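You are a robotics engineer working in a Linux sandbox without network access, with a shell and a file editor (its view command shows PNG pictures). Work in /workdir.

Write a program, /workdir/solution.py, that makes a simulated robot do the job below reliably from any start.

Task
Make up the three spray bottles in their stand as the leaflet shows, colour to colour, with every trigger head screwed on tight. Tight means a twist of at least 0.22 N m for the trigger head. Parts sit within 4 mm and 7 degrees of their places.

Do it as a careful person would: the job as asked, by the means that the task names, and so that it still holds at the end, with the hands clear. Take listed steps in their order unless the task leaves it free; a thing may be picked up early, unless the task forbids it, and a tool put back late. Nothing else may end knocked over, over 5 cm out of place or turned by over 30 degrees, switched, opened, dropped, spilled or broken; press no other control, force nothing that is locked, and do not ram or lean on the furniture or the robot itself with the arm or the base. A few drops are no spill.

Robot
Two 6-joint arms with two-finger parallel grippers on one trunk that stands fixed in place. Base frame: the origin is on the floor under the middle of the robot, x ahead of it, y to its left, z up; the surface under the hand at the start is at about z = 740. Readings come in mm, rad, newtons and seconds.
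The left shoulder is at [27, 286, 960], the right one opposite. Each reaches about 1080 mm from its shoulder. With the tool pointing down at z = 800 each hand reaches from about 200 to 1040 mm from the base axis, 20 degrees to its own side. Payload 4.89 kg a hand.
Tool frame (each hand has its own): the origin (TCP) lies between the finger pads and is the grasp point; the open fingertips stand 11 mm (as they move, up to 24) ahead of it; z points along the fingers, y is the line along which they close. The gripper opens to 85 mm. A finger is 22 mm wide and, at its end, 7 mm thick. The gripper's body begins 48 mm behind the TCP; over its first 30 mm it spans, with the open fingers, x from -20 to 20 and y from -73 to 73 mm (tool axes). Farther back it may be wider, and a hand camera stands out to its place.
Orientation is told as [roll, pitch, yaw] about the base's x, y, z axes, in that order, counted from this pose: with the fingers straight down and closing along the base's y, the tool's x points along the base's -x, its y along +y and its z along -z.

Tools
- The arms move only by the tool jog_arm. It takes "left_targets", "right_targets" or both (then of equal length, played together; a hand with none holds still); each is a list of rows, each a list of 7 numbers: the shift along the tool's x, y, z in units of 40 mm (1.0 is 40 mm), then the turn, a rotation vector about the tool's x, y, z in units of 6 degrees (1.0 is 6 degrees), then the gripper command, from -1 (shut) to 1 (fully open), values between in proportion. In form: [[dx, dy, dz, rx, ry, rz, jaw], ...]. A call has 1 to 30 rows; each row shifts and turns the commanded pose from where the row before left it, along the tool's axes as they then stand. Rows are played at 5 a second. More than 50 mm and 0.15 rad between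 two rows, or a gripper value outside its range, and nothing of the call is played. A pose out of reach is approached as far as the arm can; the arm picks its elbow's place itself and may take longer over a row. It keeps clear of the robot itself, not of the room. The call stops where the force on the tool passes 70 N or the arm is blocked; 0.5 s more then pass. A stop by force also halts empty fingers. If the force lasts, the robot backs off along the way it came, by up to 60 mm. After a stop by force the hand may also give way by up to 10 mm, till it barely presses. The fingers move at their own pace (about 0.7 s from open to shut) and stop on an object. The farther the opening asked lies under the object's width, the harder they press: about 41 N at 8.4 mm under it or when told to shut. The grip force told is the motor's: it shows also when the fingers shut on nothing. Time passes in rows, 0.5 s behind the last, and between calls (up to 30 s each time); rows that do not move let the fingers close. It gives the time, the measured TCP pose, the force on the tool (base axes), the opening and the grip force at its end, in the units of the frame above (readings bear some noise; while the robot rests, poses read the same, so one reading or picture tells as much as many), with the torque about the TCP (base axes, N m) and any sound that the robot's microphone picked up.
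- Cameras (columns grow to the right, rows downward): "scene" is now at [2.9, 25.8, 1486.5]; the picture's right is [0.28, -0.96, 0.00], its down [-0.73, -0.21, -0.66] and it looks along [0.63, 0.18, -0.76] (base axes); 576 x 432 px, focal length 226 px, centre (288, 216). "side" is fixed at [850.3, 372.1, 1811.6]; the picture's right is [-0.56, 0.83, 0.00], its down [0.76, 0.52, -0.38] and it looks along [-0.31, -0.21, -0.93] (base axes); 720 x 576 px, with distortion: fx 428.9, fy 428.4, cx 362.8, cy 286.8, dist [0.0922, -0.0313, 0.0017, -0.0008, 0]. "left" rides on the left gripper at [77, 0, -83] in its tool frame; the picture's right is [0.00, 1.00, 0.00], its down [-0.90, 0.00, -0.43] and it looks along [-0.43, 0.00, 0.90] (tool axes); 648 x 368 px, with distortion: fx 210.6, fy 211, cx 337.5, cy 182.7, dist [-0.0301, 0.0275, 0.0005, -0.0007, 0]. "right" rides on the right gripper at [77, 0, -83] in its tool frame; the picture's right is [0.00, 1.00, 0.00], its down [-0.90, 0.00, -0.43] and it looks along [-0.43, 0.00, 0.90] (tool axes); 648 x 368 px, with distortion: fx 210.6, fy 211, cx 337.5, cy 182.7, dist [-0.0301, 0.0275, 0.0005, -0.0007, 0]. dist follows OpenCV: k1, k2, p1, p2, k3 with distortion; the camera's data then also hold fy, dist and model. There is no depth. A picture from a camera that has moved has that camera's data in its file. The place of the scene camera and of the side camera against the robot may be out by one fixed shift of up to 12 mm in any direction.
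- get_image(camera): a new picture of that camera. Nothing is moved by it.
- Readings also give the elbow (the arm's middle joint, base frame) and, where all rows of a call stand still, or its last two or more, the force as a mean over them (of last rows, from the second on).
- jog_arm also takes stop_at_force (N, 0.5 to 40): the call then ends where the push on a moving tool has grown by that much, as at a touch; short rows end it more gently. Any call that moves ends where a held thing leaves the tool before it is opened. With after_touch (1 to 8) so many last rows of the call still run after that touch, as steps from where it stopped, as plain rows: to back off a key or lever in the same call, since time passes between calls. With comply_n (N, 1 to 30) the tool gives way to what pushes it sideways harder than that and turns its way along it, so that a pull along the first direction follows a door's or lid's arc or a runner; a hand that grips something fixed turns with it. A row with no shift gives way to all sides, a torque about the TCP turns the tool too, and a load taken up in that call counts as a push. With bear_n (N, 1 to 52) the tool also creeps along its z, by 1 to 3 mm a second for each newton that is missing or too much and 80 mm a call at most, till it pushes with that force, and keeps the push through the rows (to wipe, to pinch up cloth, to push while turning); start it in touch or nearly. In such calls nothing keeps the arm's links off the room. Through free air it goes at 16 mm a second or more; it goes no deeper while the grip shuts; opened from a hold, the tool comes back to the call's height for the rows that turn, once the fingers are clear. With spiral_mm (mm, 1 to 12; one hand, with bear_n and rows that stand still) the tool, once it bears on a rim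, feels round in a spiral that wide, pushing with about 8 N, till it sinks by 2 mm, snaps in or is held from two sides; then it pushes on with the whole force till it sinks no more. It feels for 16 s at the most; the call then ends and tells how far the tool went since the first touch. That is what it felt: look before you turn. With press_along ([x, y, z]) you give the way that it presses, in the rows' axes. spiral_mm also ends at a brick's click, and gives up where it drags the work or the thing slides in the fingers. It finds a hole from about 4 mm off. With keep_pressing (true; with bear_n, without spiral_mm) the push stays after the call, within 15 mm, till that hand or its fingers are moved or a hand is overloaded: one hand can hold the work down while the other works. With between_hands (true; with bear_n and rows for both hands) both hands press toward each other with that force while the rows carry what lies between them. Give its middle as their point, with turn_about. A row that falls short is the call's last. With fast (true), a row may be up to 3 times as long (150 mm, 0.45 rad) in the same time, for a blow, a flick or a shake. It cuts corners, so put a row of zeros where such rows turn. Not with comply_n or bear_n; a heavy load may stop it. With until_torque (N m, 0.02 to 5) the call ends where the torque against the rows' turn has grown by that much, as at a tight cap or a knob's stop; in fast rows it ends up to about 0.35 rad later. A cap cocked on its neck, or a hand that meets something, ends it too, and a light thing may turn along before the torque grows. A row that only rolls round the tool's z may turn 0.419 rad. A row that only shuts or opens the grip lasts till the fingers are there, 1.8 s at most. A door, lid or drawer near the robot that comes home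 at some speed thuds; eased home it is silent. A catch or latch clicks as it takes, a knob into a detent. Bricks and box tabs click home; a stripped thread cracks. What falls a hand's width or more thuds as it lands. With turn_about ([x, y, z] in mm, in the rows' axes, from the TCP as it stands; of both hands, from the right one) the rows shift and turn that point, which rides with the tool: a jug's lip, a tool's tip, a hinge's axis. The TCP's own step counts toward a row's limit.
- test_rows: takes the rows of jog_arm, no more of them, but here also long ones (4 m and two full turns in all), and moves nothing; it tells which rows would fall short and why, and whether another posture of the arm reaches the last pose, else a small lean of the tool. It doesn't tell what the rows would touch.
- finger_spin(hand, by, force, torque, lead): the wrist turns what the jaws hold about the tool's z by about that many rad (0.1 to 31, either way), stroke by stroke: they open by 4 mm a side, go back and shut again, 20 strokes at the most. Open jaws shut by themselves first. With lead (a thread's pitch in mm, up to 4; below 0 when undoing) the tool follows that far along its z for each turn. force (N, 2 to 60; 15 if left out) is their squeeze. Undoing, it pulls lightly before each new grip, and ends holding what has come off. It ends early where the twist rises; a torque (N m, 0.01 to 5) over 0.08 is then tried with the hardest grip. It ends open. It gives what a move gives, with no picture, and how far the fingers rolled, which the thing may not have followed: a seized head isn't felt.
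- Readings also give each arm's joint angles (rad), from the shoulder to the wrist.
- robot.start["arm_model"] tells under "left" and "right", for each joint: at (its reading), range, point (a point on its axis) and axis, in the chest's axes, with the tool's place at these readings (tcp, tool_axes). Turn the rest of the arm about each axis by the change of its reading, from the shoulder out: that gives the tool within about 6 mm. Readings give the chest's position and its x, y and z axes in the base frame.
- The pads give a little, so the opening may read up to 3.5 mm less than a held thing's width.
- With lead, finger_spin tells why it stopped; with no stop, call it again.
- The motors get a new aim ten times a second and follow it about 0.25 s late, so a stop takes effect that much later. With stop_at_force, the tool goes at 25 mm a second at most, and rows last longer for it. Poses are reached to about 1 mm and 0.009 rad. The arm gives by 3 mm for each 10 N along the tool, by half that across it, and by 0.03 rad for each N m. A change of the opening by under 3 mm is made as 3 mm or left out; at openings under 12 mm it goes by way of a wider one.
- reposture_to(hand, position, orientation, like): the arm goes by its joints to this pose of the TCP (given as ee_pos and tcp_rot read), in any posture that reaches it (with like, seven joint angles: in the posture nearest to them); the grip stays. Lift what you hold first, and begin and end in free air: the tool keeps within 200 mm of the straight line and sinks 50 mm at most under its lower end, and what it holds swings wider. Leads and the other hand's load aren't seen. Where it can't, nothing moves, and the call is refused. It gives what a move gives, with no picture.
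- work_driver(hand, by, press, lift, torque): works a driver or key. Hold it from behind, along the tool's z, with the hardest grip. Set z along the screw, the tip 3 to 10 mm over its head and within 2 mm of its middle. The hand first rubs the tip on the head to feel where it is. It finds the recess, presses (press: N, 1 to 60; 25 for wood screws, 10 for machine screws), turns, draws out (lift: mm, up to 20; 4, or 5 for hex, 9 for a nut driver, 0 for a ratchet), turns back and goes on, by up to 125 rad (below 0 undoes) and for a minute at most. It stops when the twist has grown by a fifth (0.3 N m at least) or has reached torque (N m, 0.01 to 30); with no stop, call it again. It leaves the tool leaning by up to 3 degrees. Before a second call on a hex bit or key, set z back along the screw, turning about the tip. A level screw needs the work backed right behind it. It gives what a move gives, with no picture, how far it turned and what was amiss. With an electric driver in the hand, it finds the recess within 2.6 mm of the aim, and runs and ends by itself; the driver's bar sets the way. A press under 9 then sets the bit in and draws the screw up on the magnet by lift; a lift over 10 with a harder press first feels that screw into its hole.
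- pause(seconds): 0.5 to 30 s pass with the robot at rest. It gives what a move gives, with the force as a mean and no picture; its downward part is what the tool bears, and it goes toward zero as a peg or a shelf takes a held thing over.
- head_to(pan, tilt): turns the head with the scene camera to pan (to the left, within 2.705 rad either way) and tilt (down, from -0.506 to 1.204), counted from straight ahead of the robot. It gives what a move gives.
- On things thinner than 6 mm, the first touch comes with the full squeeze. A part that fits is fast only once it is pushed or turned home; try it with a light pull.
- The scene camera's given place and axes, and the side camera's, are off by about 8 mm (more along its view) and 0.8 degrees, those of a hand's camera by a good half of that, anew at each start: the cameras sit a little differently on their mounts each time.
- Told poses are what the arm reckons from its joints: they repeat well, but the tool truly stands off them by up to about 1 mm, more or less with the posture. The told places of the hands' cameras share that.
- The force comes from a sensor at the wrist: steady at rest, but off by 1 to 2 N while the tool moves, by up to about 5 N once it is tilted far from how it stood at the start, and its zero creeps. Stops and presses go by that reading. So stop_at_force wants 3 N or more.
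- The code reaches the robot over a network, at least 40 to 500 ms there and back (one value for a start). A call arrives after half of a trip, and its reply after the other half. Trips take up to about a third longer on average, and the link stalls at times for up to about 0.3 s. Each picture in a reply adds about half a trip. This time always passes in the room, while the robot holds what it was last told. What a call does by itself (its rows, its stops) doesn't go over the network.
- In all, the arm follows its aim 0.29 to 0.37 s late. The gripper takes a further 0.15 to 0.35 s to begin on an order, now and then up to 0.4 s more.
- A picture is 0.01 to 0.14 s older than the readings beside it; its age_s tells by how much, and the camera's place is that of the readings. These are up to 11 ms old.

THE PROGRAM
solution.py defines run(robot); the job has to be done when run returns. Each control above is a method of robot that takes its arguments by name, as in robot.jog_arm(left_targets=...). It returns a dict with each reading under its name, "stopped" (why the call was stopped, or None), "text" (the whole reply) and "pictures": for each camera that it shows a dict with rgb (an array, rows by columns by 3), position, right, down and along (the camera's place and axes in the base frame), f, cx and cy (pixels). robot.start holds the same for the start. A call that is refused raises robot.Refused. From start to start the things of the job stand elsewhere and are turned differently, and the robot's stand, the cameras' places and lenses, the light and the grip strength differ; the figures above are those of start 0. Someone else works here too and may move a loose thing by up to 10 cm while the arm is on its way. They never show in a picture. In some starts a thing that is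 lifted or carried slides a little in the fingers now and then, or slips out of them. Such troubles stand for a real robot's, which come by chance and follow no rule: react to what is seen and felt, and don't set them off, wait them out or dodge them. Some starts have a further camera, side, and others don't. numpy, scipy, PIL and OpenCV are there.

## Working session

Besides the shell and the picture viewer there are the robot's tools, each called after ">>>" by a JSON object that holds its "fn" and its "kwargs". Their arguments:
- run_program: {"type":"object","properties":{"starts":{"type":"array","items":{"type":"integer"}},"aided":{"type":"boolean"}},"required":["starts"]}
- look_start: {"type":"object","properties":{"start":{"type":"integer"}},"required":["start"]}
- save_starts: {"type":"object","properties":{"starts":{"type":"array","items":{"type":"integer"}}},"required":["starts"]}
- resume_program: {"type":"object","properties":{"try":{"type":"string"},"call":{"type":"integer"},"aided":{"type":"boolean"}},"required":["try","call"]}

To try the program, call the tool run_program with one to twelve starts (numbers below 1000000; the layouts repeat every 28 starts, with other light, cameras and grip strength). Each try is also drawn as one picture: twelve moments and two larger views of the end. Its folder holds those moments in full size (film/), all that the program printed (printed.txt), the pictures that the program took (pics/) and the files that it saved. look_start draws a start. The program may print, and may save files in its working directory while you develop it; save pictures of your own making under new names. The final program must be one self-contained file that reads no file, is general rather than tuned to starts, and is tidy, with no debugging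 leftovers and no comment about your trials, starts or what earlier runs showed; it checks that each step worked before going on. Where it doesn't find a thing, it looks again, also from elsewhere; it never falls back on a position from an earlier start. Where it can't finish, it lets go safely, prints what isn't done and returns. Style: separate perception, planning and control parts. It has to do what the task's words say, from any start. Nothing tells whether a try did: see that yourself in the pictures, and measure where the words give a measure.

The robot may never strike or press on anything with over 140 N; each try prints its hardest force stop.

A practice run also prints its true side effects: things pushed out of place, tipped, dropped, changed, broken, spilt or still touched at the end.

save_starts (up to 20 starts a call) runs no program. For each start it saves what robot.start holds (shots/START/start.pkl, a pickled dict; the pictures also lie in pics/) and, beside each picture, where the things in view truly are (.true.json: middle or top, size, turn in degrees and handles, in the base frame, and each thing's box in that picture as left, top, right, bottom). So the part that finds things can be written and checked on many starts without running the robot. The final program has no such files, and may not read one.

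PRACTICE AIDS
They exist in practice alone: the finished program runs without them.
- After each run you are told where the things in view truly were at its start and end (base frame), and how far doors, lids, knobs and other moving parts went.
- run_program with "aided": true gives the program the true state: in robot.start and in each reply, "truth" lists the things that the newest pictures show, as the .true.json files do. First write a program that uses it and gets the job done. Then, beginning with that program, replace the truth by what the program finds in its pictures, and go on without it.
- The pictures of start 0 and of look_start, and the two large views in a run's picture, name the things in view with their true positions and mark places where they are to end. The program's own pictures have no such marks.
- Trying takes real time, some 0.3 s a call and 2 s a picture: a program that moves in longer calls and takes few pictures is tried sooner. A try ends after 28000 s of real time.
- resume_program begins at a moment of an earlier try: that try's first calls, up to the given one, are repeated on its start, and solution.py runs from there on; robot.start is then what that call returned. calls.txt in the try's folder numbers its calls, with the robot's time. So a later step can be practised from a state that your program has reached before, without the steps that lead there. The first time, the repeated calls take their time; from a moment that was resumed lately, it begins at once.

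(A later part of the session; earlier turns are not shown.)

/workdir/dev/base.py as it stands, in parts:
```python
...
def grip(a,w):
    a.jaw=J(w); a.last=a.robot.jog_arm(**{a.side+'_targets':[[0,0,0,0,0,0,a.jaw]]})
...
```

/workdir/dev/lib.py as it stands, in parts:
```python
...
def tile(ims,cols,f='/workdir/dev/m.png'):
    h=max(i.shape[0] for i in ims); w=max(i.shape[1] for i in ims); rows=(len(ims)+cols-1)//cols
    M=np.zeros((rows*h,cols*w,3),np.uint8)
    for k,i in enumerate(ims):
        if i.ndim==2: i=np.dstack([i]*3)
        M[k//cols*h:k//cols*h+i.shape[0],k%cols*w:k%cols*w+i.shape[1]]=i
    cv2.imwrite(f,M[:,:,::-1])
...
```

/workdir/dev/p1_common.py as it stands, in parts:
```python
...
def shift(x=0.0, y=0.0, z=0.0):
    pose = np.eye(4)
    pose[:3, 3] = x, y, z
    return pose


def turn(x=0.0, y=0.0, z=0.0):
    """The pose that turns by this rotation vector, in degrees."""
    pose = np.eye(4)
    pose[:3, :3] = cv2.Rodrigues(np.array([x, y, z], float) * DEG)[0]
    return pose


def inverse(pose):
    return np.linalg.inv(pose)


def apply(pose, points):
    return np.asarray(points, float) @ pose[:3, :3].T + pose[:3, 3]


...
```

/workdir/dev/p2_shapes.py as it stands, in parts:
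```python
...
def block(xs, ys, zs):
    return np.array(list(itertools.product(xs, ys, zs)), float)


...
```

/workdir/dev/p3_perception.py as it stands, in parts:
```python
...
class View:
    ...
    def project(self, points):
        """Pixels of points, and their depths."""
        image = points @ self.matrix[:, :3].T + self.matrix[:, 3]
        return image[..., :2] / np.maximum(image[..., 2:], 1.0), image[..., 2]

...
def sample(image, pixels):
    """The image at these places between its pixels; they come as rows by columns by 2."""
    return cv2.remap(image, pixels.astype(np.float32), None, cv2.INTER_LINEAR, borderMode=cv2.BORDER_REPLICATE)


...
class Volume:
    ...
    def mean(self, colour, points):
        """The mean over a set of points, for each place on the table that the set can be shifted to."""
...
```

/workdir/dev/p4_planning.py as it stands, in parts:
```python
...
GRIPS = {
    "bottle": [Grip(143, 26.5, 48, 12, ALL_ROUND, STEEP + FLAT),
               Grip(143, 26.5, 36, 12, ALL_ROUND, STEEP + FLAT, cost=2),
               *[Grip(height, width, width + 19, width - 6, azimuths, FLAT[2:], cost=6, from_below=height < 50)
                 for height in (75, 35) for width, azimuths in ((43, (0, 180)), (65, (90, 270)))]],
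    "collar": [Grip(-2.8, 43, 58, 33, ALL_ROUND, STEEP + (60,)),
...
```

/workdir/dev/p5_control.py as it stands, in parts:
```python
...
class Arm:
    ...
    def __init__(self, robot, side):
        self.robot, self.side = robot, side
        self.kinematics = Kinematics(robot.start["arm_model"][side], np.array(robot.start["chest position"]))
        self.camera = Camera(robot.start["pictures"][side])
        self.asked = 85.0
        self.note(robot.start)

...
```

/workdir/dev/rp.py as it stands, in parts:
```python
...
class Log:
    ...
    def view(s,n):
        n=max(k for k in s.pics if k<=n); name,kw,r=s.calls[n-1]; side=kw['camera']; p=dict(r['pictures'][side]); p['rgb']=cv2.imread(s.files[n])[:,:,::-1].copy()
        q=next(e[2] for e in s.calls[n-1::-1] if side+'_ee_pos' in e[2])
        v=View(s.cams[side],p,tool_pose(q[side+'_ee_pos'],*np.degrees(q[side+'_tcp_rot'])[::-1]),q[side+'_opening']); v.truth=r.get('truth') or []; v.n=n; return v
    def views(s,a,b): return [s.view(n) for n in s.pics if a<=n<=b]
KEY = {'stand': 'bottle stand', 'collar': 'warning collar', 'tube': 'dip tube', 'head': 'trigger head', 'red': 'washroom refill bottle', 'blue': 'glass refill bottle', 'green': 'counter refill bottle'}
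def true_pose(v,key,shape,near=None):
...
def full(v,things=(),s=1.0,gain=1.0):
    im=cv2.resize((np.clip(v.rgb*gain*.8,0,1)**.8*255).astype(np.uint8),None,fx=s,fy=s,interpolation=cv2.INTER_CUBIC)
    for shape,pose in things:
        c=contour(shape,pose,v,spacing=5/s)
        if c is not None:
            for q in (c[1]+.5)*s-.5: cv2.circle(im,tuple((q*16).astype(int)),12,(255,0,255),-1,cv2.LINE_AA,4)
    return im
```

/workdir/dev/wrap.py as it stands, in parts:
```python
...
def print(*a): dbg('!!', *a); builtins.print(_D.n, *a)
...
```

View /workdir/start0/pics/000_side.png

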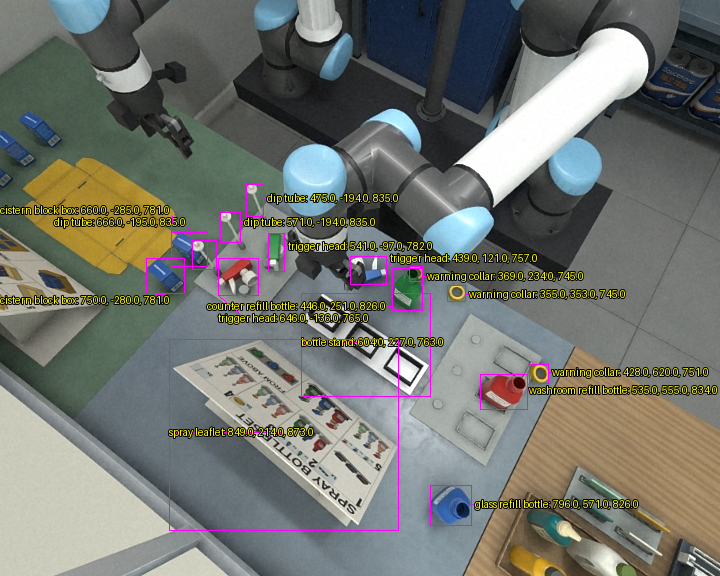

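```bash
cd /workdir; ls runs | tail -20; ls runs/014_start0* | head -20; cat runs/014_start0*/dbg.txt | cut -c1-200 | sed -n 1,400p | grep -v "  jog" | head -170
```

```text
011_start6
011_start8
011_start9
012_start11
012_start12
012_start19
012_start22
012_start25
012_start27
012_start4
012_start5
012_start8
012_start9
013_start0
014_start0
014_start1
014_start3
014_start7
015_start7
016_start7
cal.pkl
calls.txt
dbg.txt
film
film.png
log.pkl
pics
printed.txt
solution.py
106 101 take_in missing [] 33793
113 138 marks ['red', 'blue', 'green'] 1.5
120 145 marks ['red', 'blue', 'green'] 4.7
120 145 stand {'red': -115.0, 'blue': 0.0, 'green': 115.0} [604.2 226.2 762.9] y-91 t0 err [ 0.2 -0.8 -0.1] (y-91 t0)
127 152 close red bottle True 0.70 [535.1 555.1 837. ] y91 t2 err [0.1 0.1 3. ] (y-90 t0)
127 152 PICK red bottle left g0 L0 cost 0.2 -> stand 
131 160  still True 0.74 0.77 [534.8 554.8 832.7] y90 t0 err [-0.2 -0.2 -1.3] (y-90 t0)
134 166  still True 0.77 0.76 [534.8 554.8 832.6] y90 t0 err [-0.2 -0.2 -1.4] (y-90 t0)
137 171  still True 0.70 0.75 [534.7 554.7 832.9] y90 t0 err [-0.3 -0.3 -1.1] (y-90 t0)
144 178  held 0.77 0.82 (13 fits) d [-0.5 -0.  -0.7] [ 0.1  0.1 -0.5] [605.9 342.7 886. ] y90 t0 err [-0.1 -0.3 -1. ] (y-90 t0)
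144 178  seat stand True 0.83 [604.2 226.3 762.6] y-91 t0 err [ 0.2 -0.7 -0.4] (y-91 t0)
146 184  put o 24.7 rel target [ 1.2 -0.  -1. ]
149 186  sits True 0.77 [606.2 341.3 838.8] y89 t0 err [ 0.2 -0.7 -0.2] (y-91 t0)
158 195 close blue bottle True 0.81 [796.5 570.7 826.5] y-19 t2 err [ 0.5 -0.3  0.5] (y160 t0)
158 195 PICK blue bottle left g0 L0 cost 0.3 -> stand 
162 203  still True 0.66 0.77 [796.6 571.  826.4] y-19 t1 err [ 0.6 -0.   0.4] (y160 t0)
165 208  still True 0.62 0.70 [796.6 571.  826.3] y-19 t1 err [ 0.6 -0.   0.3] (y160 t0)
168 213  still True 0.52 0.64 [796.6 570.9 826.2] y-19 t1 err [ 0.6 -0.1  0.2] (y160 t0)
175 223  held 0.76 0.76 (13 fits) d [ 0.3 -0.3  0.2] [ 0.1 -0.  -0.2] [604.1 227.5 885.6] y-91 t0 err [ 0.1 -0.5  0.6] (y88 t0)
175 223  seat stand True 0.64 [604.1 226.2 762.6] y-91 t0 err [ 0.1 -0.8 -0.4] (y-91 t0)
177 229  put o 24.7 rel target [0.4 1.2 0.4]
180 231  sits True 0.61 [604.1 226.3 838.9] y-91 t0 err [ 1.1 -0.7 -0.1] (y88 t0)
190 248 close green bottle True 0.75 [447.  249.8 826.1] y86 t0 err [ 1.  -1.2  0.1] (y86 t0)
190 248 PICK green bottle right g0 L0 cost 0.1 -> stand 
194 254  still True 0.61 0.71 [446.9 249.9 826.1] y86 t0 err [ 0.9 -1.1  0.1] (y86 t0)
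197 259  still True 0.56 0.67 [446.9 249.9 826.1] y86 t0 err [ 0.9 -1.1  0.1] (y86 t0)
200 264  still True 0.40 0.60 [446.8 250.  826.2] y86 t0 err [ 0.8 -1.   0.2] (y86 t0)
207 274  held 0.55 0.55 (13 fits) d [0.4 0.4 0.6] [0.1 0.2 0.3] [601.3 111.7 884.9] y89 t0 err [-0.7 -1.3 -0.1] (y89 t0)
207 274  seat stand True 0.46 [604.5 226.1 762.6] y-91 t0 err [ 0.5 -0.9 -0.4] (y-91 t0)
209 279  put o 24.7 rel target [ 0.3 -0.1 -0.3]
212 282  sits True 0.63 [602.4 111.2 839. ] y89 t0 err [-0.6 -0.8 -0. ] (y89 t0)
220 305 close collar True 0.77 [355.1 352.9 747. ] y-1 t3 err [ 0.1 -0.1  2. ] (y157 t0)
220 305 PICK collar right g0 L15 cost 0.5 -> blue bottle 
224 311  still True 0.79 0.77 [355.2 353.  747.1] y-5 t3 err [ 0.2 -0.   2.1] (y157 t0)
227 316  still True 0.74 0.77 [355.3 353.1 746.7] y-4 t2 err [0.3 0.1 1.7] (y157 t0)
230 321  still True 0.69 0.76 [355.4 353.2 746.6] y-5 t2 err [0.4 0.2 1.6] (y157 t0)
237 330  held 0.70 0.80 (13 fits) d [0.2 0.4 2.5] [ 0.   2.1 -0.7] [604.6 227.8 941.1] y-30 t2 err [ 0.6  0.8 -0.9] (y131 t3)
237 330  seat blue bottle True 0.58 [604.4 226.2 838.8] y-91 t0 err [ 1.4 -0.8 -0.2] (y88 t0)
239 335  put o 40.8 rel target [ 0.6 -0.3 -1.3]
242 338  sits True 0.65 [604.5 226.3 898.8] y-31 t0 err [ 0.5  0.3 -0.2] (y130 t0)
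251 354 close collar True 0.80 [369.6 233.6 746.9] y-1 t3 err [ 0.6 -0.4  1.9] (y-174 t0)
251 354 PICK collar right g0 L0 cost 0.2 -> green bottle 
255 364  still True 0.82 0.81 [369.6 233.9 746.6] y-3 t2 err [ 0.6 -0.1  1.6] (y-174 t0)
258 370  still True 0.86 0.82 [369.6 234.  746.4] y-2 t2 err [0.6 0.  1.4] (y-174 t0)
261 375  still True 0.81 0.80 [369.7 234.1 746.2] y-2 t1 err [0.7 0.1 1.2] (y-174 t0)
268 383  held 0.74 0.81 (13 fits) d [0.8 0.  1. ] [-0.  -0.1  0.1] [603.1 111.7 941.8] y-31 t0 err [ 1.1 -0.3  0.8] (y157 t2)
268 383  seat green bottle True 0.58 [603.3 111.9 838.7] y90 t0 err [ 0.3 -0.1 -0.3] (y89 t0)
270 388  put o 42.0 rel target [0.4 0.4 0.2]
273 391  sits True 0.64 [603.3 111.9 898.7] y-30 t0 err [ 0.3 -1.1 -0.3] (y158 t0)
284 408 close collar True 0.84 [428.6 619.8 750.9] y7 t14 err [ 0.6 -0.2 -0.1] (y154 t15)
284 408 PICK collar left g0 L0 cost 0.3 -> red bottle 
288 416  still True 0.82 0.81 [428.5 619.9 751.3] y8 t15 err [ 0.5 -0.1  0.3] (y154 t15)
291 421  still True 0.81 0.80 [428.3 620.1 751.4] y8 t15 err [0.3 0.1 0.4] (y154 t15)
294 426  still True 0.83 0.80 [428.3 620.2 751.4] y11 t16 err [0.3 0.2 0.4] (y154 t15)
301 434  held 0.72 0.76 (13 fits) d [-0.2 -0.1  0.4] [-0.   0.3 -0. ] [606.6 341.3 941.5] y-31 t0 err [-0.4 -0.7  0.5] (y114 t2)
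301 434  seat red bottle True 0.66 [606.2 341.2 838.6] y88 t0 err [ 0.2 -0.8 -0.4] (y-91 t0)
303 440  put o 42.5 rel target [ 0.3 -0.1  0.8]
306 442  sits True 0.79 [606.2 341.4 898.6] y-32 t0 err [ 0.2 -0.6 -0.4] (y112 t0)
314 458 close tube True 0.63 [ 474.7 -194.6  835. ] y0 t0 err [-0.3 -0.6  0. ] (y-90 t0)
314 458 PICK tube left g0 L0 cost 0.5 -> green bottle 
318 467  still True 0.50 0.58 [ 474.8 -194.5  835.4] y-0 t1 err [-0.2 -0.5  0.4] (y-90 t0)
321 472  still True 0.46 0.53 [ 475.3 -194.2  835.2] y-0 t1 err [ 0.3 -0.2  0.2] (y-90 t0)
324 477  still True 0.23 0.48 [ 475.6 -194.   835. ] y-0 t1 err [ 0.6 -0.  -0. ] (y-90 t0)
331 487  held 0.30 0.32 (13 fits) d [0.1 0.1 0. ] [ 0. -0.  0.] [ 603.3  111.7 1024.3] y30 t0 err [ 0.3 -0.3  0.3] (y-60 t1)
331 487  seat green bottle True 0.61 [602.5 111.6 838.6] y89 t0 err [-0.5 -0.4 -0.4] (y89 t0)
333 497  put o 10.1 rel target [-0.4  0.8  0.8]
336 500  sits True 0.67 [602.5 111.6 852.9] y29 t0 err [ 0.5 -0.4 -1.1] (y-61 t0)
345 513 close tube True 0.64 [ 570.  -195.7  835. ] y0 t0 err [-1.  -1.7 -0. ] (y-90 t0)
345 513 PICK tube left g0 L0 cost 0.6 -> blue bottle 
349 521  still True 0.50 0.59 [ 570.4 -195.9  835.2] y0 t0 err [-0.6 -1.9  0.2] (y-90 t0)
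352 526  still True 0.47 0.54 [ 571.  -195.7  834.9] y0 t1 err [ 0.  -1.7 -0.1] (y-90 t0)
355 531  still True 0.23 0.51 [ 571.6 -195.9  834.9] y0 t1 err [ 0.6 -1.9 -0.1] (y-90 t0)
362 540  held 0.35 0.40 (13 fits) d [0.1 0.1 0.1] [-0.2  0.1  0. ] [ 603.8  227.1 1024.8] y29 t0 err [ 0.8 -0.9 -0.2] (y-61 t1)
362 540  seat blue bottle True 0.46 [603.6 225.3 838.7] y-91 t0 err [ 0.6 -0.7 -0.3] (y88 t0)
364 551  put o 10.1 rel target [ 1.8  0.8 -1.3]
367 554  sits True 0.67 [603.7 225.3 853. ] y29 t0 err [-0.3 -0.7 -1. ] (y-62 t0)
376 566 close tube True 0.61 [ 665.5 -196.2  834. ] y0 t0 err [-0.5 -1.2 -1. ] (y-90 t0)
376 566 PICK tube left g0 L15 cost 0.8 -> red bottle 
380 577  still True 0.24 0.50 [ 665.7 -196.2  834.5] y-0 t0 err [-0.3 -1.2 -0.5] (y-90 t0)
383 582  still True 0.22 0.42 [ 665.7 -196.   834.6] y-0 t1 err [-0.3 -1.  -0.4] (y-90 t0)
386 587  still False 0.15 [ 665.7 -196.   834.6] y-0 t1 err [-0.3 -1.  -0.4] (y-90 t0)
387 588 !! tube: it isn't between the fingers; trying again
396 598 close tube True 0.62 [ 665.6 -195.7  834.2] y-0 t0 err [-0.4 -0.7 -0.8] (y-90 t0)
396 598 PICK tube left g0 L15 cost 0.8 -> red bottle 
400 605  still True 0.33 0.52 [ 665.3 -195.7  834.3] y-0 t0 err [-0.7 -0.7 -0.7] (y-90 t0)
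403 610  still True 0.25 0.45 [ 664.8 -195.7  834.6] y-0 t0 err [-1.2 -0.7 -0.4] (y-90 t0)
406 615  still True 0.21 0.40 [ 664.5 -195.5  834.4] y-0 t1 err [-1.5 -0.5 -0.6] (y-90 t0)
413 626  held 0.32 0.36 (13 fits) d [-0.1 -0.1 -0.1] [ 0.1 -0.1 -0.2] [ 606.8  341.5 1025.3] y58 t0 err [-0.2 -0.5 -0.7] (y-33 t1)
413 626  seat red bottle True 0.60 [606.4 340.5 838.6] y90 t0 err [ 0.4 -1.5 -0.4] (y-91 t0)
415 636  put o 9.6 rel target [ 1.   0.7 -0.1]
418 639  sits True 0.64 [606.4 340.5 852.9] y60 t0 err [ 0.4 -1.5 -1.1] (y-31 t0)
427 648 close green head True 0.78 [541.5 -99.7 781.3] y125 t4 err [ 0.5 -2.7 -0.7] (y125 t0)
427 648 PICK green head left g0 L0 cost 0.4 -> green bottle 
431 658  still True 0.74 0.76 [541.  -99.3 781.3] y125 t3 err [ 0.  -2.3 -0.7] (y125 t0)
434 663  still True 0.65 0.72 [540.8 -99.2 781.1] y125 t4 err [-0.2 -2.2 -0.9] (y125 t0)
437 668  still True 0.63 0.67 [540.8 -99.3 780.6] y125 t3 err [-0.2 -2.3 -1.4] (y125 t0)
444 680  held 0.35 0.38 (13 fits) d [0.5 0.3 0.1] [ 0.  -0.3  0.1] [586.2 108.3 985.5] y-78 t0 err [ 1.2  0.3 -1.5] (y-78 t4)
444 680  seat green bottle True 0.53 [602.5 111.4 838.7] y89 t0 err [-0.5 -0.6 -0.3] (y89 t0)
452 688  held 0.37 0.37 (13 fits) d [ 0.2  0.1 -0.1] [-0.  -0.1 -0.1] [587.5 108.4 985.1] y-78 t0 err [ 1.5  0.4 -0.9] (y-78 t3)
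452 688  seat green bottle True 0.51 [602.9 111.1 838.6] y91 t0 err [-0.1 -0.9 -0.4] (y89 t0)
462 714  held 0.35 0.37 (13 fits) d [ 0.1  0.1 -0.1] [-0.  -0.1 -0.2] [588.3 106.8 985.1] y-76 t0 err [ 1.3 -0.2 -0.9] (y-76 t3)
462 714  seat green bottle True 0.46 [602.3 111.2 838.7] y91 t0 err [ 0.3 -0.8 -0.3] (y88 t0)
467 738 !! head: it doesn't go in; trying again
470 745  held 0.50 0.51 (13 fits) d [-0.   0.2  0.6] [ 0.   0.2 -0.2] [539.1 -98.8 807.6] y126 t3 err [-0.9 -2.8 -1.4] (y125 t1)
472 749  put o 28.1 rel target [0.3 0.  0.1]
482 758 close green head True 0.76 [540.8 -99.5 781.9] y124 t2 err [-1.2 -1.5 -0.1] (y124 t0)
482 758 PICK green head left g0 L0 cost 0.4 -> green bottle 
486 762  still True 0.72 0.75 [540.7 -99.6 781.6] y124 t2 err [-1.3 -1.6 -0.4] (y124 t0)
489 767  still True 0.66 0.72 [540.6 -99.7 781.3] y124 t3 err [-1.4 -1.7 -0.7] (y124 t0)
492 772  still True 0.62 0.70 [540.5 -99.7 780.7] y124 t3 err [-1.5 -1.7 -1.3] (y124 t0)
499 784  held 0.32 0.40 (13 fits) d [ 1.3  0.1 -1.8] [ 0.  -3.1  0.1] [587.4 107.7 986.6] y-78 t3 err [ 2.4 -0.3  0.6] (y-78 t3)
499 784  seat green bottle True 0.45 [602.3 111.2 838.6] y91 t0 err [ 0.3 -0.8 -0.4] (y88 t0)
507 792  held 0.40 0.41 (13 fits) d [0.  0.1 0. ] [-0.  0. -0.] [587.3 107.5 985.2] y-78 t0 err [ 2.3 -0.5  0.2] (y-78 t6)
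507 792  seat green bottle True 0.52 [602.1 110.9 838.8] y91 t0 err [ 0.1 -1.1 -0.2] (y88 t0)
517 818  held 0.43 0.43 (13 fits) d [0.  0.1 0. ] [ 0.  0. -0.] [586.8 106.7 985.4] y-78 t0 err [ 2.8 -0.3  0.4] (y-78 t6)
517 818  seat green bottle True 0.48 [602.4 110.8 838.9] y91 t0 err [ 0.4 -1.2 -0.1] (y87 t0)
522 841 !! head: it doesn't go in; trying again
525 848  held 0.41 0.54 (13 fits) d [0.3 0.  2.4] [0.  2.4 0. ] [ 542.1 -100.   806.9] y124 t1 err [-0.9 -2.  -1.1] (y124 t2)
527 854  put o 28.1 rel target [ 0.2 -0.  -0.2]
538 865 close red head True 0.64 [ 644.7 -136.7  765.8] y83 t93 err [-1.3 -0.7  0.8] (y-99 t94)
538 865 !! head: no room to take it; trying again
545 872 close red head True 0.61 [ 644.7 -136.6  764.5] y79 t93 err [-1.3 -0.6 -0.5] (y-99 t94)
545 872 !! head: no room to take it; trying again
552 882 close blue head True 0.66 [439.5 118.9 758.1] y-126 t94 err [ 0.5 -2.1  1.1] (y55 t94)
552 882 PICK blue head left g2 L62 cost 5.5 -> [471. 346.] 
556 892  still True 0.69 0.65 [439.4 119.1 756.6] y-125 t94 err [ 0.4 -1.9 -0.4] (y55 t94)
559 897  still True 0.61 0.64 [439.4 119.1 756.6] y-125 t94 err [ 0.4 -1.9 -0.4] (y55 t94)
562 902  still True 0.50 0.61 [439.5 119.  756.6] y-125 t94 err [ 0.5 -2.  -0.4] (y55 t94)
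568 916  held 0.59 0.64 (13 fits) d [ 1.6  0.3 -0.2] [ 0.1 -0.2 -0.1] [485.  342.4 802.8] y80 t0 err [-2.   0.4 -1.2] (y80 t1)
570 921  put o 34.8 rel target [ 0.5  0.5 -0.8]
580 932 close blue head True 0.85 [486.8 342.8 773.4] y79 t1 err [-0.2 -0.2 -0.6] (y79 t0)
580 932 PICK blue head left g0 L0 cost 1.3 -> blue bottle 
584 937  still True 0.86 0.84 [486.8 342.7 773.4] y79 t1 err [-0.2 -0.3 -0.6] (y79 t0)
587 942  still True 0.81 0.82 [486.8 342.8 773.4] y79 t1 err [-0.2 -0.2 -0.6] (y79 t0)
590 947  still True 0.66 0.77 [486.9 342.8 773.4] y79 t1 err [-0.1 -0.2 -0.6] (y79 t0)
597 959  held 0.70 0.74 (13 fits) d [-0.3  0.2  0.3] [-0.   0.1 -0. ] [588.7 222.2 985.5] y-78 t0 err [ 0.7 -0.8 -0.5] (y-78 t1)
597 959  seat blue bottle True 0.57 [603.8 225.2 838.7] y-90 t0 err [ 0.8 -0.8 -0.3] (y88 t0)
599 964  put o 28.1 rel target [ 1.2  1.  -0.9]
625 1064 !! SCREW turned 728.8027737608882 off 4.961861123008492 sunk 5.699288290732056
629 1067  sits False 0.59 [593.  224.7 939.4] y-86 t1 err [ 5.  -0.3 -0.6] (y-85 t0)
637 1074  sits False 0.64 [593.  224.7 939.4] y-86 t1 err [ 5.  -0.3 -0.6] (y-85 t0)
637 1074 FIND blue head [608. 226. 933.]
653 1088 take_in missing ['blue head'] 40722
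663 1102 take_in missing ['blue head'] 42089
674 1119 take_in missing ['blue head'] 45160
681 1128 take_in missing ['blue head'] 45802
688 1135 take_in missing ['blue head'] 47094
701 1154 take_in missing ['blue head'] 50188
709 1162 take_in missing ['blue head'] 53527
717 1171 take_in missing ['blue head'] 53597
725 1179 take_in missing ['blue head'] 53866
733 1188 take_in missing ['blue head'] 55317
740 1198 take_in missing ['blue head'] 56684
748 1209 take_in missing ['blue head'] 57397
756 1218 take_in missing ['blue head'] 57998
757 1218 test_rows left hand would fall short: row 28 (row 28: the arm would meet the robot's body; short by 7.0 mm and 0.017 rad; another posture of the arm reaches the last pose)
758 1218 test_rows left hand would fall short: row 29 (row 29: the arm would meet the robot's body; short by 15.0 mm and 0.0 rad; another posture of the arm reaches the last pose)
766 1233 take_in missing ['blue head'] 58584
775 1245 take_in missing ['blue head'] 59460
785 1259 take_in missing ['blue head'] 61363
792 1266 take_in missing ['blue head'] 63235
802 1279 take_in missing ['blue head'] 64024
811 1289 take_in missing ['blue head'] 64177
821 1301 take_in missing ['blue head'] 67189
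829 1310 take_in missing ['blue head'] 67327
829 1310 !! Not done: the blue head is nowhere to be seen
```

```bash
cd /workdir/dev && cat > t.py <<'E'
from rp import *
L=Log('014_start0'); print(np.array(L.start['arm_model']['left']['range']).round(2), np.array(L.start['arm_model']['right']['range']).round(2)[-1])
ims=[]
for run,ns in (('014_start0',(331,413)),('014_start1',(337,345,437)),('014_start7',(426,434,444))):
    L=Log(run)
    for n in ns:
        k=L.pics.index(max(p for p in L.pics if p<=n))
        for m in L.pics[k-1:k+1]:
            v=L.view(m); im=full(v)[20:250,287:387]; ims.append(cv2.resize(im,None,fx=1.8,fy=1.8,interpolation=cv2.INTER_CUBIC))
tile(ims,8)
E
OMP_NUM_THREADS=1 python t.py
```

```text
[[-2.97  2.97]
 [-1.66  1.95]
 [ 0.    0.  ]
 [ 0.03  2.86]
 [-1.15  4.76]
 [-2.97  2.97]
 [-3.05  3.05]] [-3.05  3.05]
```

View /workdir/dev/m.png

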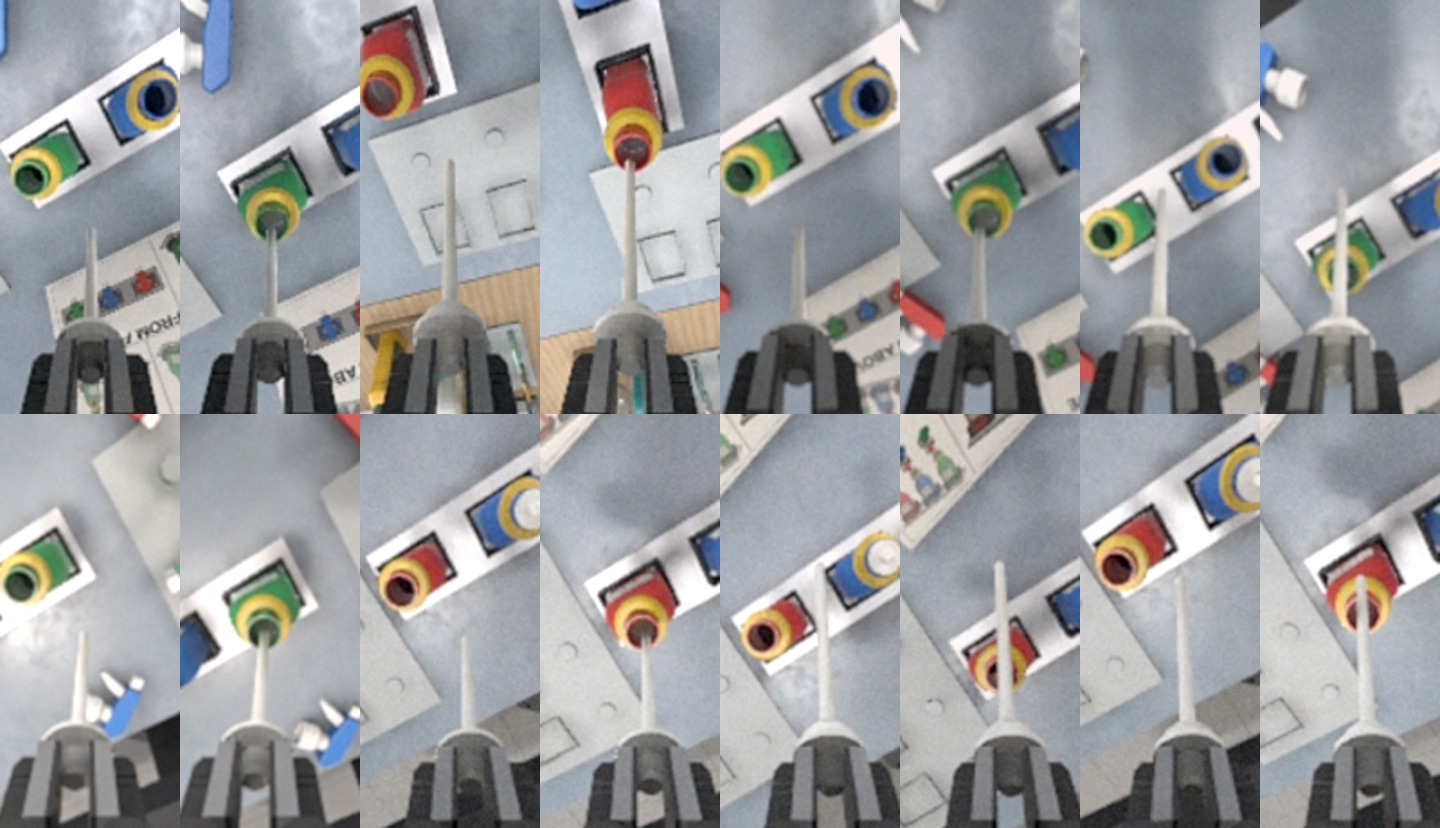

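```bash
cd /workdir/dev && cat > t.py <<'E'
from rp import *
PINCH=16
def slid(x=0,z=0,angle=0): return shift(x,0,PINCH+z)@turn(y=angle)@shift(z=-PINCH)
def tube_swing(grasp,views):
    angles=np.arange(-16,40,.25)
    tips=np.array([(slid(angle=a)@inverse(grasp))[:3,3] for a in angles])
    ridges=[]
    for view in views:
        pixels,depths=view.project(apply(view.tool,tips))
        reach=(2.8*view.camera.lens[0,0]/depths+2.5)[:,None]*(1,0)
        lines=pixels+block(np.arange(-3,3.1,.5),(0,),(0,))[:,None,:2]
        smooth=np.log(cv2.GaussianBlur(view.rgb,(0,0),.7)+.05)
        left,middle,right=(sample(smooth,lines+side*reach) for side in(-1,0,1))
        ridge=np.sqrt(np.maximum(((middle-left)*(middle-right)).sum(-1),0))
        pale=np.clip(2-np.ptp(middle,axis=-1)/.2,0,1)
        ridges.append(pale*np.clip(ridge/.16,0,1))
    gains=np.cumsum(np.mean(ridges,0)-.5,axis=1)
    k,best=np.unravel_index(gains.argmax(),gains.shape)
    return angles[best],gains.max()/(best+1)+.5,k,np.mean(ridges,0)[k]
P=[]
for run in ('014_start0','014_start1','014_start3','014_start7'):
    L=Log(run); D=open(L.dir+'/dbg.txt').read().split('\n'); tube=False
    for l in D:
        w=l.split()
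        if 'PICK' in l: tube='PICK tube' in l; lean=float(w[6][1:]) if tube else 0; first=True
        if tube and ' held ' in l:
            n=int(w[0]); k=L.pics.index(max(p for p in L.pics if p<=n)); V=[L.view(m) for m in L.pics[k-1:k+1]]
            if V[0].opening>15: V=V[1:]
            v=V[-1]; T=[t for t in v.truth if t['name']=='dip tube']
            if not T: continue
            t=min(T,key=lambda t:np.linalg.norm(t['centre']-apply(v.tool,(0,0,90)))); c=apply(inverse(v.tool),t['centre'])
            G=min((g for grip in GRIPS['tube'] for g,le in zip(grip.poses,grip.leans) if le==lean),key=lambda g:np.linalg.norm(apply(inverse(g),(0,0,87))-c))
            c0=apply(inverse(G),(0,0,87)); true=np.degrees(np.arctan2(c[0],c[2]-PINCH)-np.arctan2(c0[0],c0[2]-PINCH))
            a,q,kk,prof=tube_swing(G,V); print(run,n,len(V),'lean',lean,'true %.1f (d %s) found %.1f q %.2f k %d'%(true,(c-c0).round(1),a,q,kk)); 
            im=np.full((60,448,3),255,np.uint8); cv2.polylines(im,[np.c_[np.arange(len(prof))*2,55-50*prof].astype(np.int32)],False,(0,0,0)); x=int((true+16)*8); cv2.line(im,(x,0),(x,59),(255,0,0)); P.append(im)
tile(P,3)
E
OMP_NUM_THREADS=1 python t.py
```

```text
014_start0 331 2 lean 0.0 true 0.3 (d [0.4 0.3 0.3]) found 1.8 q 0.92 k 9
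014_start0 362 2 lean 0.0 true 1.0 (d [ 1.4  0.7 -0.1]) found 1.8 q 0.95 k 9
014_start0 413 2 lean 15.0 true -0.5 (d [-1.  -0.4 -0.6]) found 0.5 q 0.97 k 4
014_start1 337 2 lean 0.0 true -0.8 (d [-1.2 -2.4 -0.8]) found 0.2 q 0.96 k 4
014_start1 345 2 lean 0.0 true 8.7 (d [12.8 -0.3 -2.2]) found -1.2 q 0.99 k 6
014_start1 355 2 lean 0.0 true 10.3 (d [15.  -0.4 -2.9]) found 11.2 q 0.73 k 4
014_start1 364 2 lean 0.0 true 10.0 (d [14.6 -0.2 -2.2]) found 11.2 q 0.96 k 6
014_start1 403 2 lean 60.0 true 0.0 (d [ 0.1  0.1 -0. ]) found 32.0 q 0.88 k 12
014_start1 407 2 lean 60.0 true 0.1 (d [ 0.2  1.3 -0.1]) found 36.8 q 0.85 k 12
014_start1 437 2 lean 0.0 true 0.7 (d [1.1 0.7 0.2]) found 0.5 q 0.96 k 5
014_start1 445 2 lean 0.0 true 11.0 (d [16.2  0.1 -1.8]) found 10.2 q 0.82 k 1
014_start1 455 2 lean 0.0 true 20.4 (d [29.8  0.2 -5.4]) found 21.0 q 0.93 k 2
014_start1 463 2 lean 0.0 true 21.1 (d [30.9 -0.  -5. ]) found 19.5 q 0.90 k 1
014_start1 549 2 lean 0.0 true 0.5 (d [ 0.8 -1.6 -1.5]) found 1.0 q 0.99 k 6
014_start1 557 2 lean 0.0 true 1.5 (d [ 2.2 -1.2 -1. ]) found 1.2 q 0.94 k 3
014_start1 567 2 lean 0.0 true 5.8 (d [ 8.5 -1.6 -1.5]) found 5.8 q 0.98 k 2
014_start1 575 2 lean 0.0 true 6.7 (d [ 9.7 -0.4 -2.1]) found 6.2 q 0.91 k 3
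014_start1 622 2 lean 60.0 true -1.6 (d [-2.1 -0.4  1.6]) found 29.0 q 0.93 k 6
014_start1 626 2 lean 60.0 true -1.1 (d [-2.   0.6  0.8]) found 36.2 q 0.90 k 7
014_start1 824 2 lean 60.0 true -0.2 (d [-0.6  0.3 -0.1]) found -12.2 q 0.85 k 11
014_start1 828 2 lean 60.0 true 0.4 (d [ 0.3  1.7 -0.5]) found 32.0 q 0.88 k 12
014_start1 857 2 lean 60.0 true -0.5 (d [-1.  -1.   0.3]) found 29.8 q 0.95 k 4
014_start1 861 2 lean 60.0 true -0.1 (d [-0.  -0.5  0.2]) found 30.8 q 0.93 k 4
014_start7 364 2 lean 0.0 true 0.9 (d [ 1.3  0.4 -0.8]) found 1.5 q 0.92 k 10
014_start7 395 2 lean 0.0 true -0.1 (d [-0.1 -0.3 -0.8]) found 1.2 q 0.92 k 8
014_start7 426 2 lean 0.0 true 0.2 (d [ 0.3  0.5 -0.4]) found 2.2 q 0.94 k 9
014_start7 434 2 lean 0.0 true 17.0 (d [24.6 -2.  -4.7]) found 18.8 q 0.73 k 6
014_start7 437 2 lean 0.0 true 17.0 (d [24.6 -2.  -4.7]) found 18.8 q 0.73 k 6
014_start7 444 2 lean 0.0 true 14.5 (d [21.1 -2.  -3.7]) found 15.2 q 0.93 k 5
```

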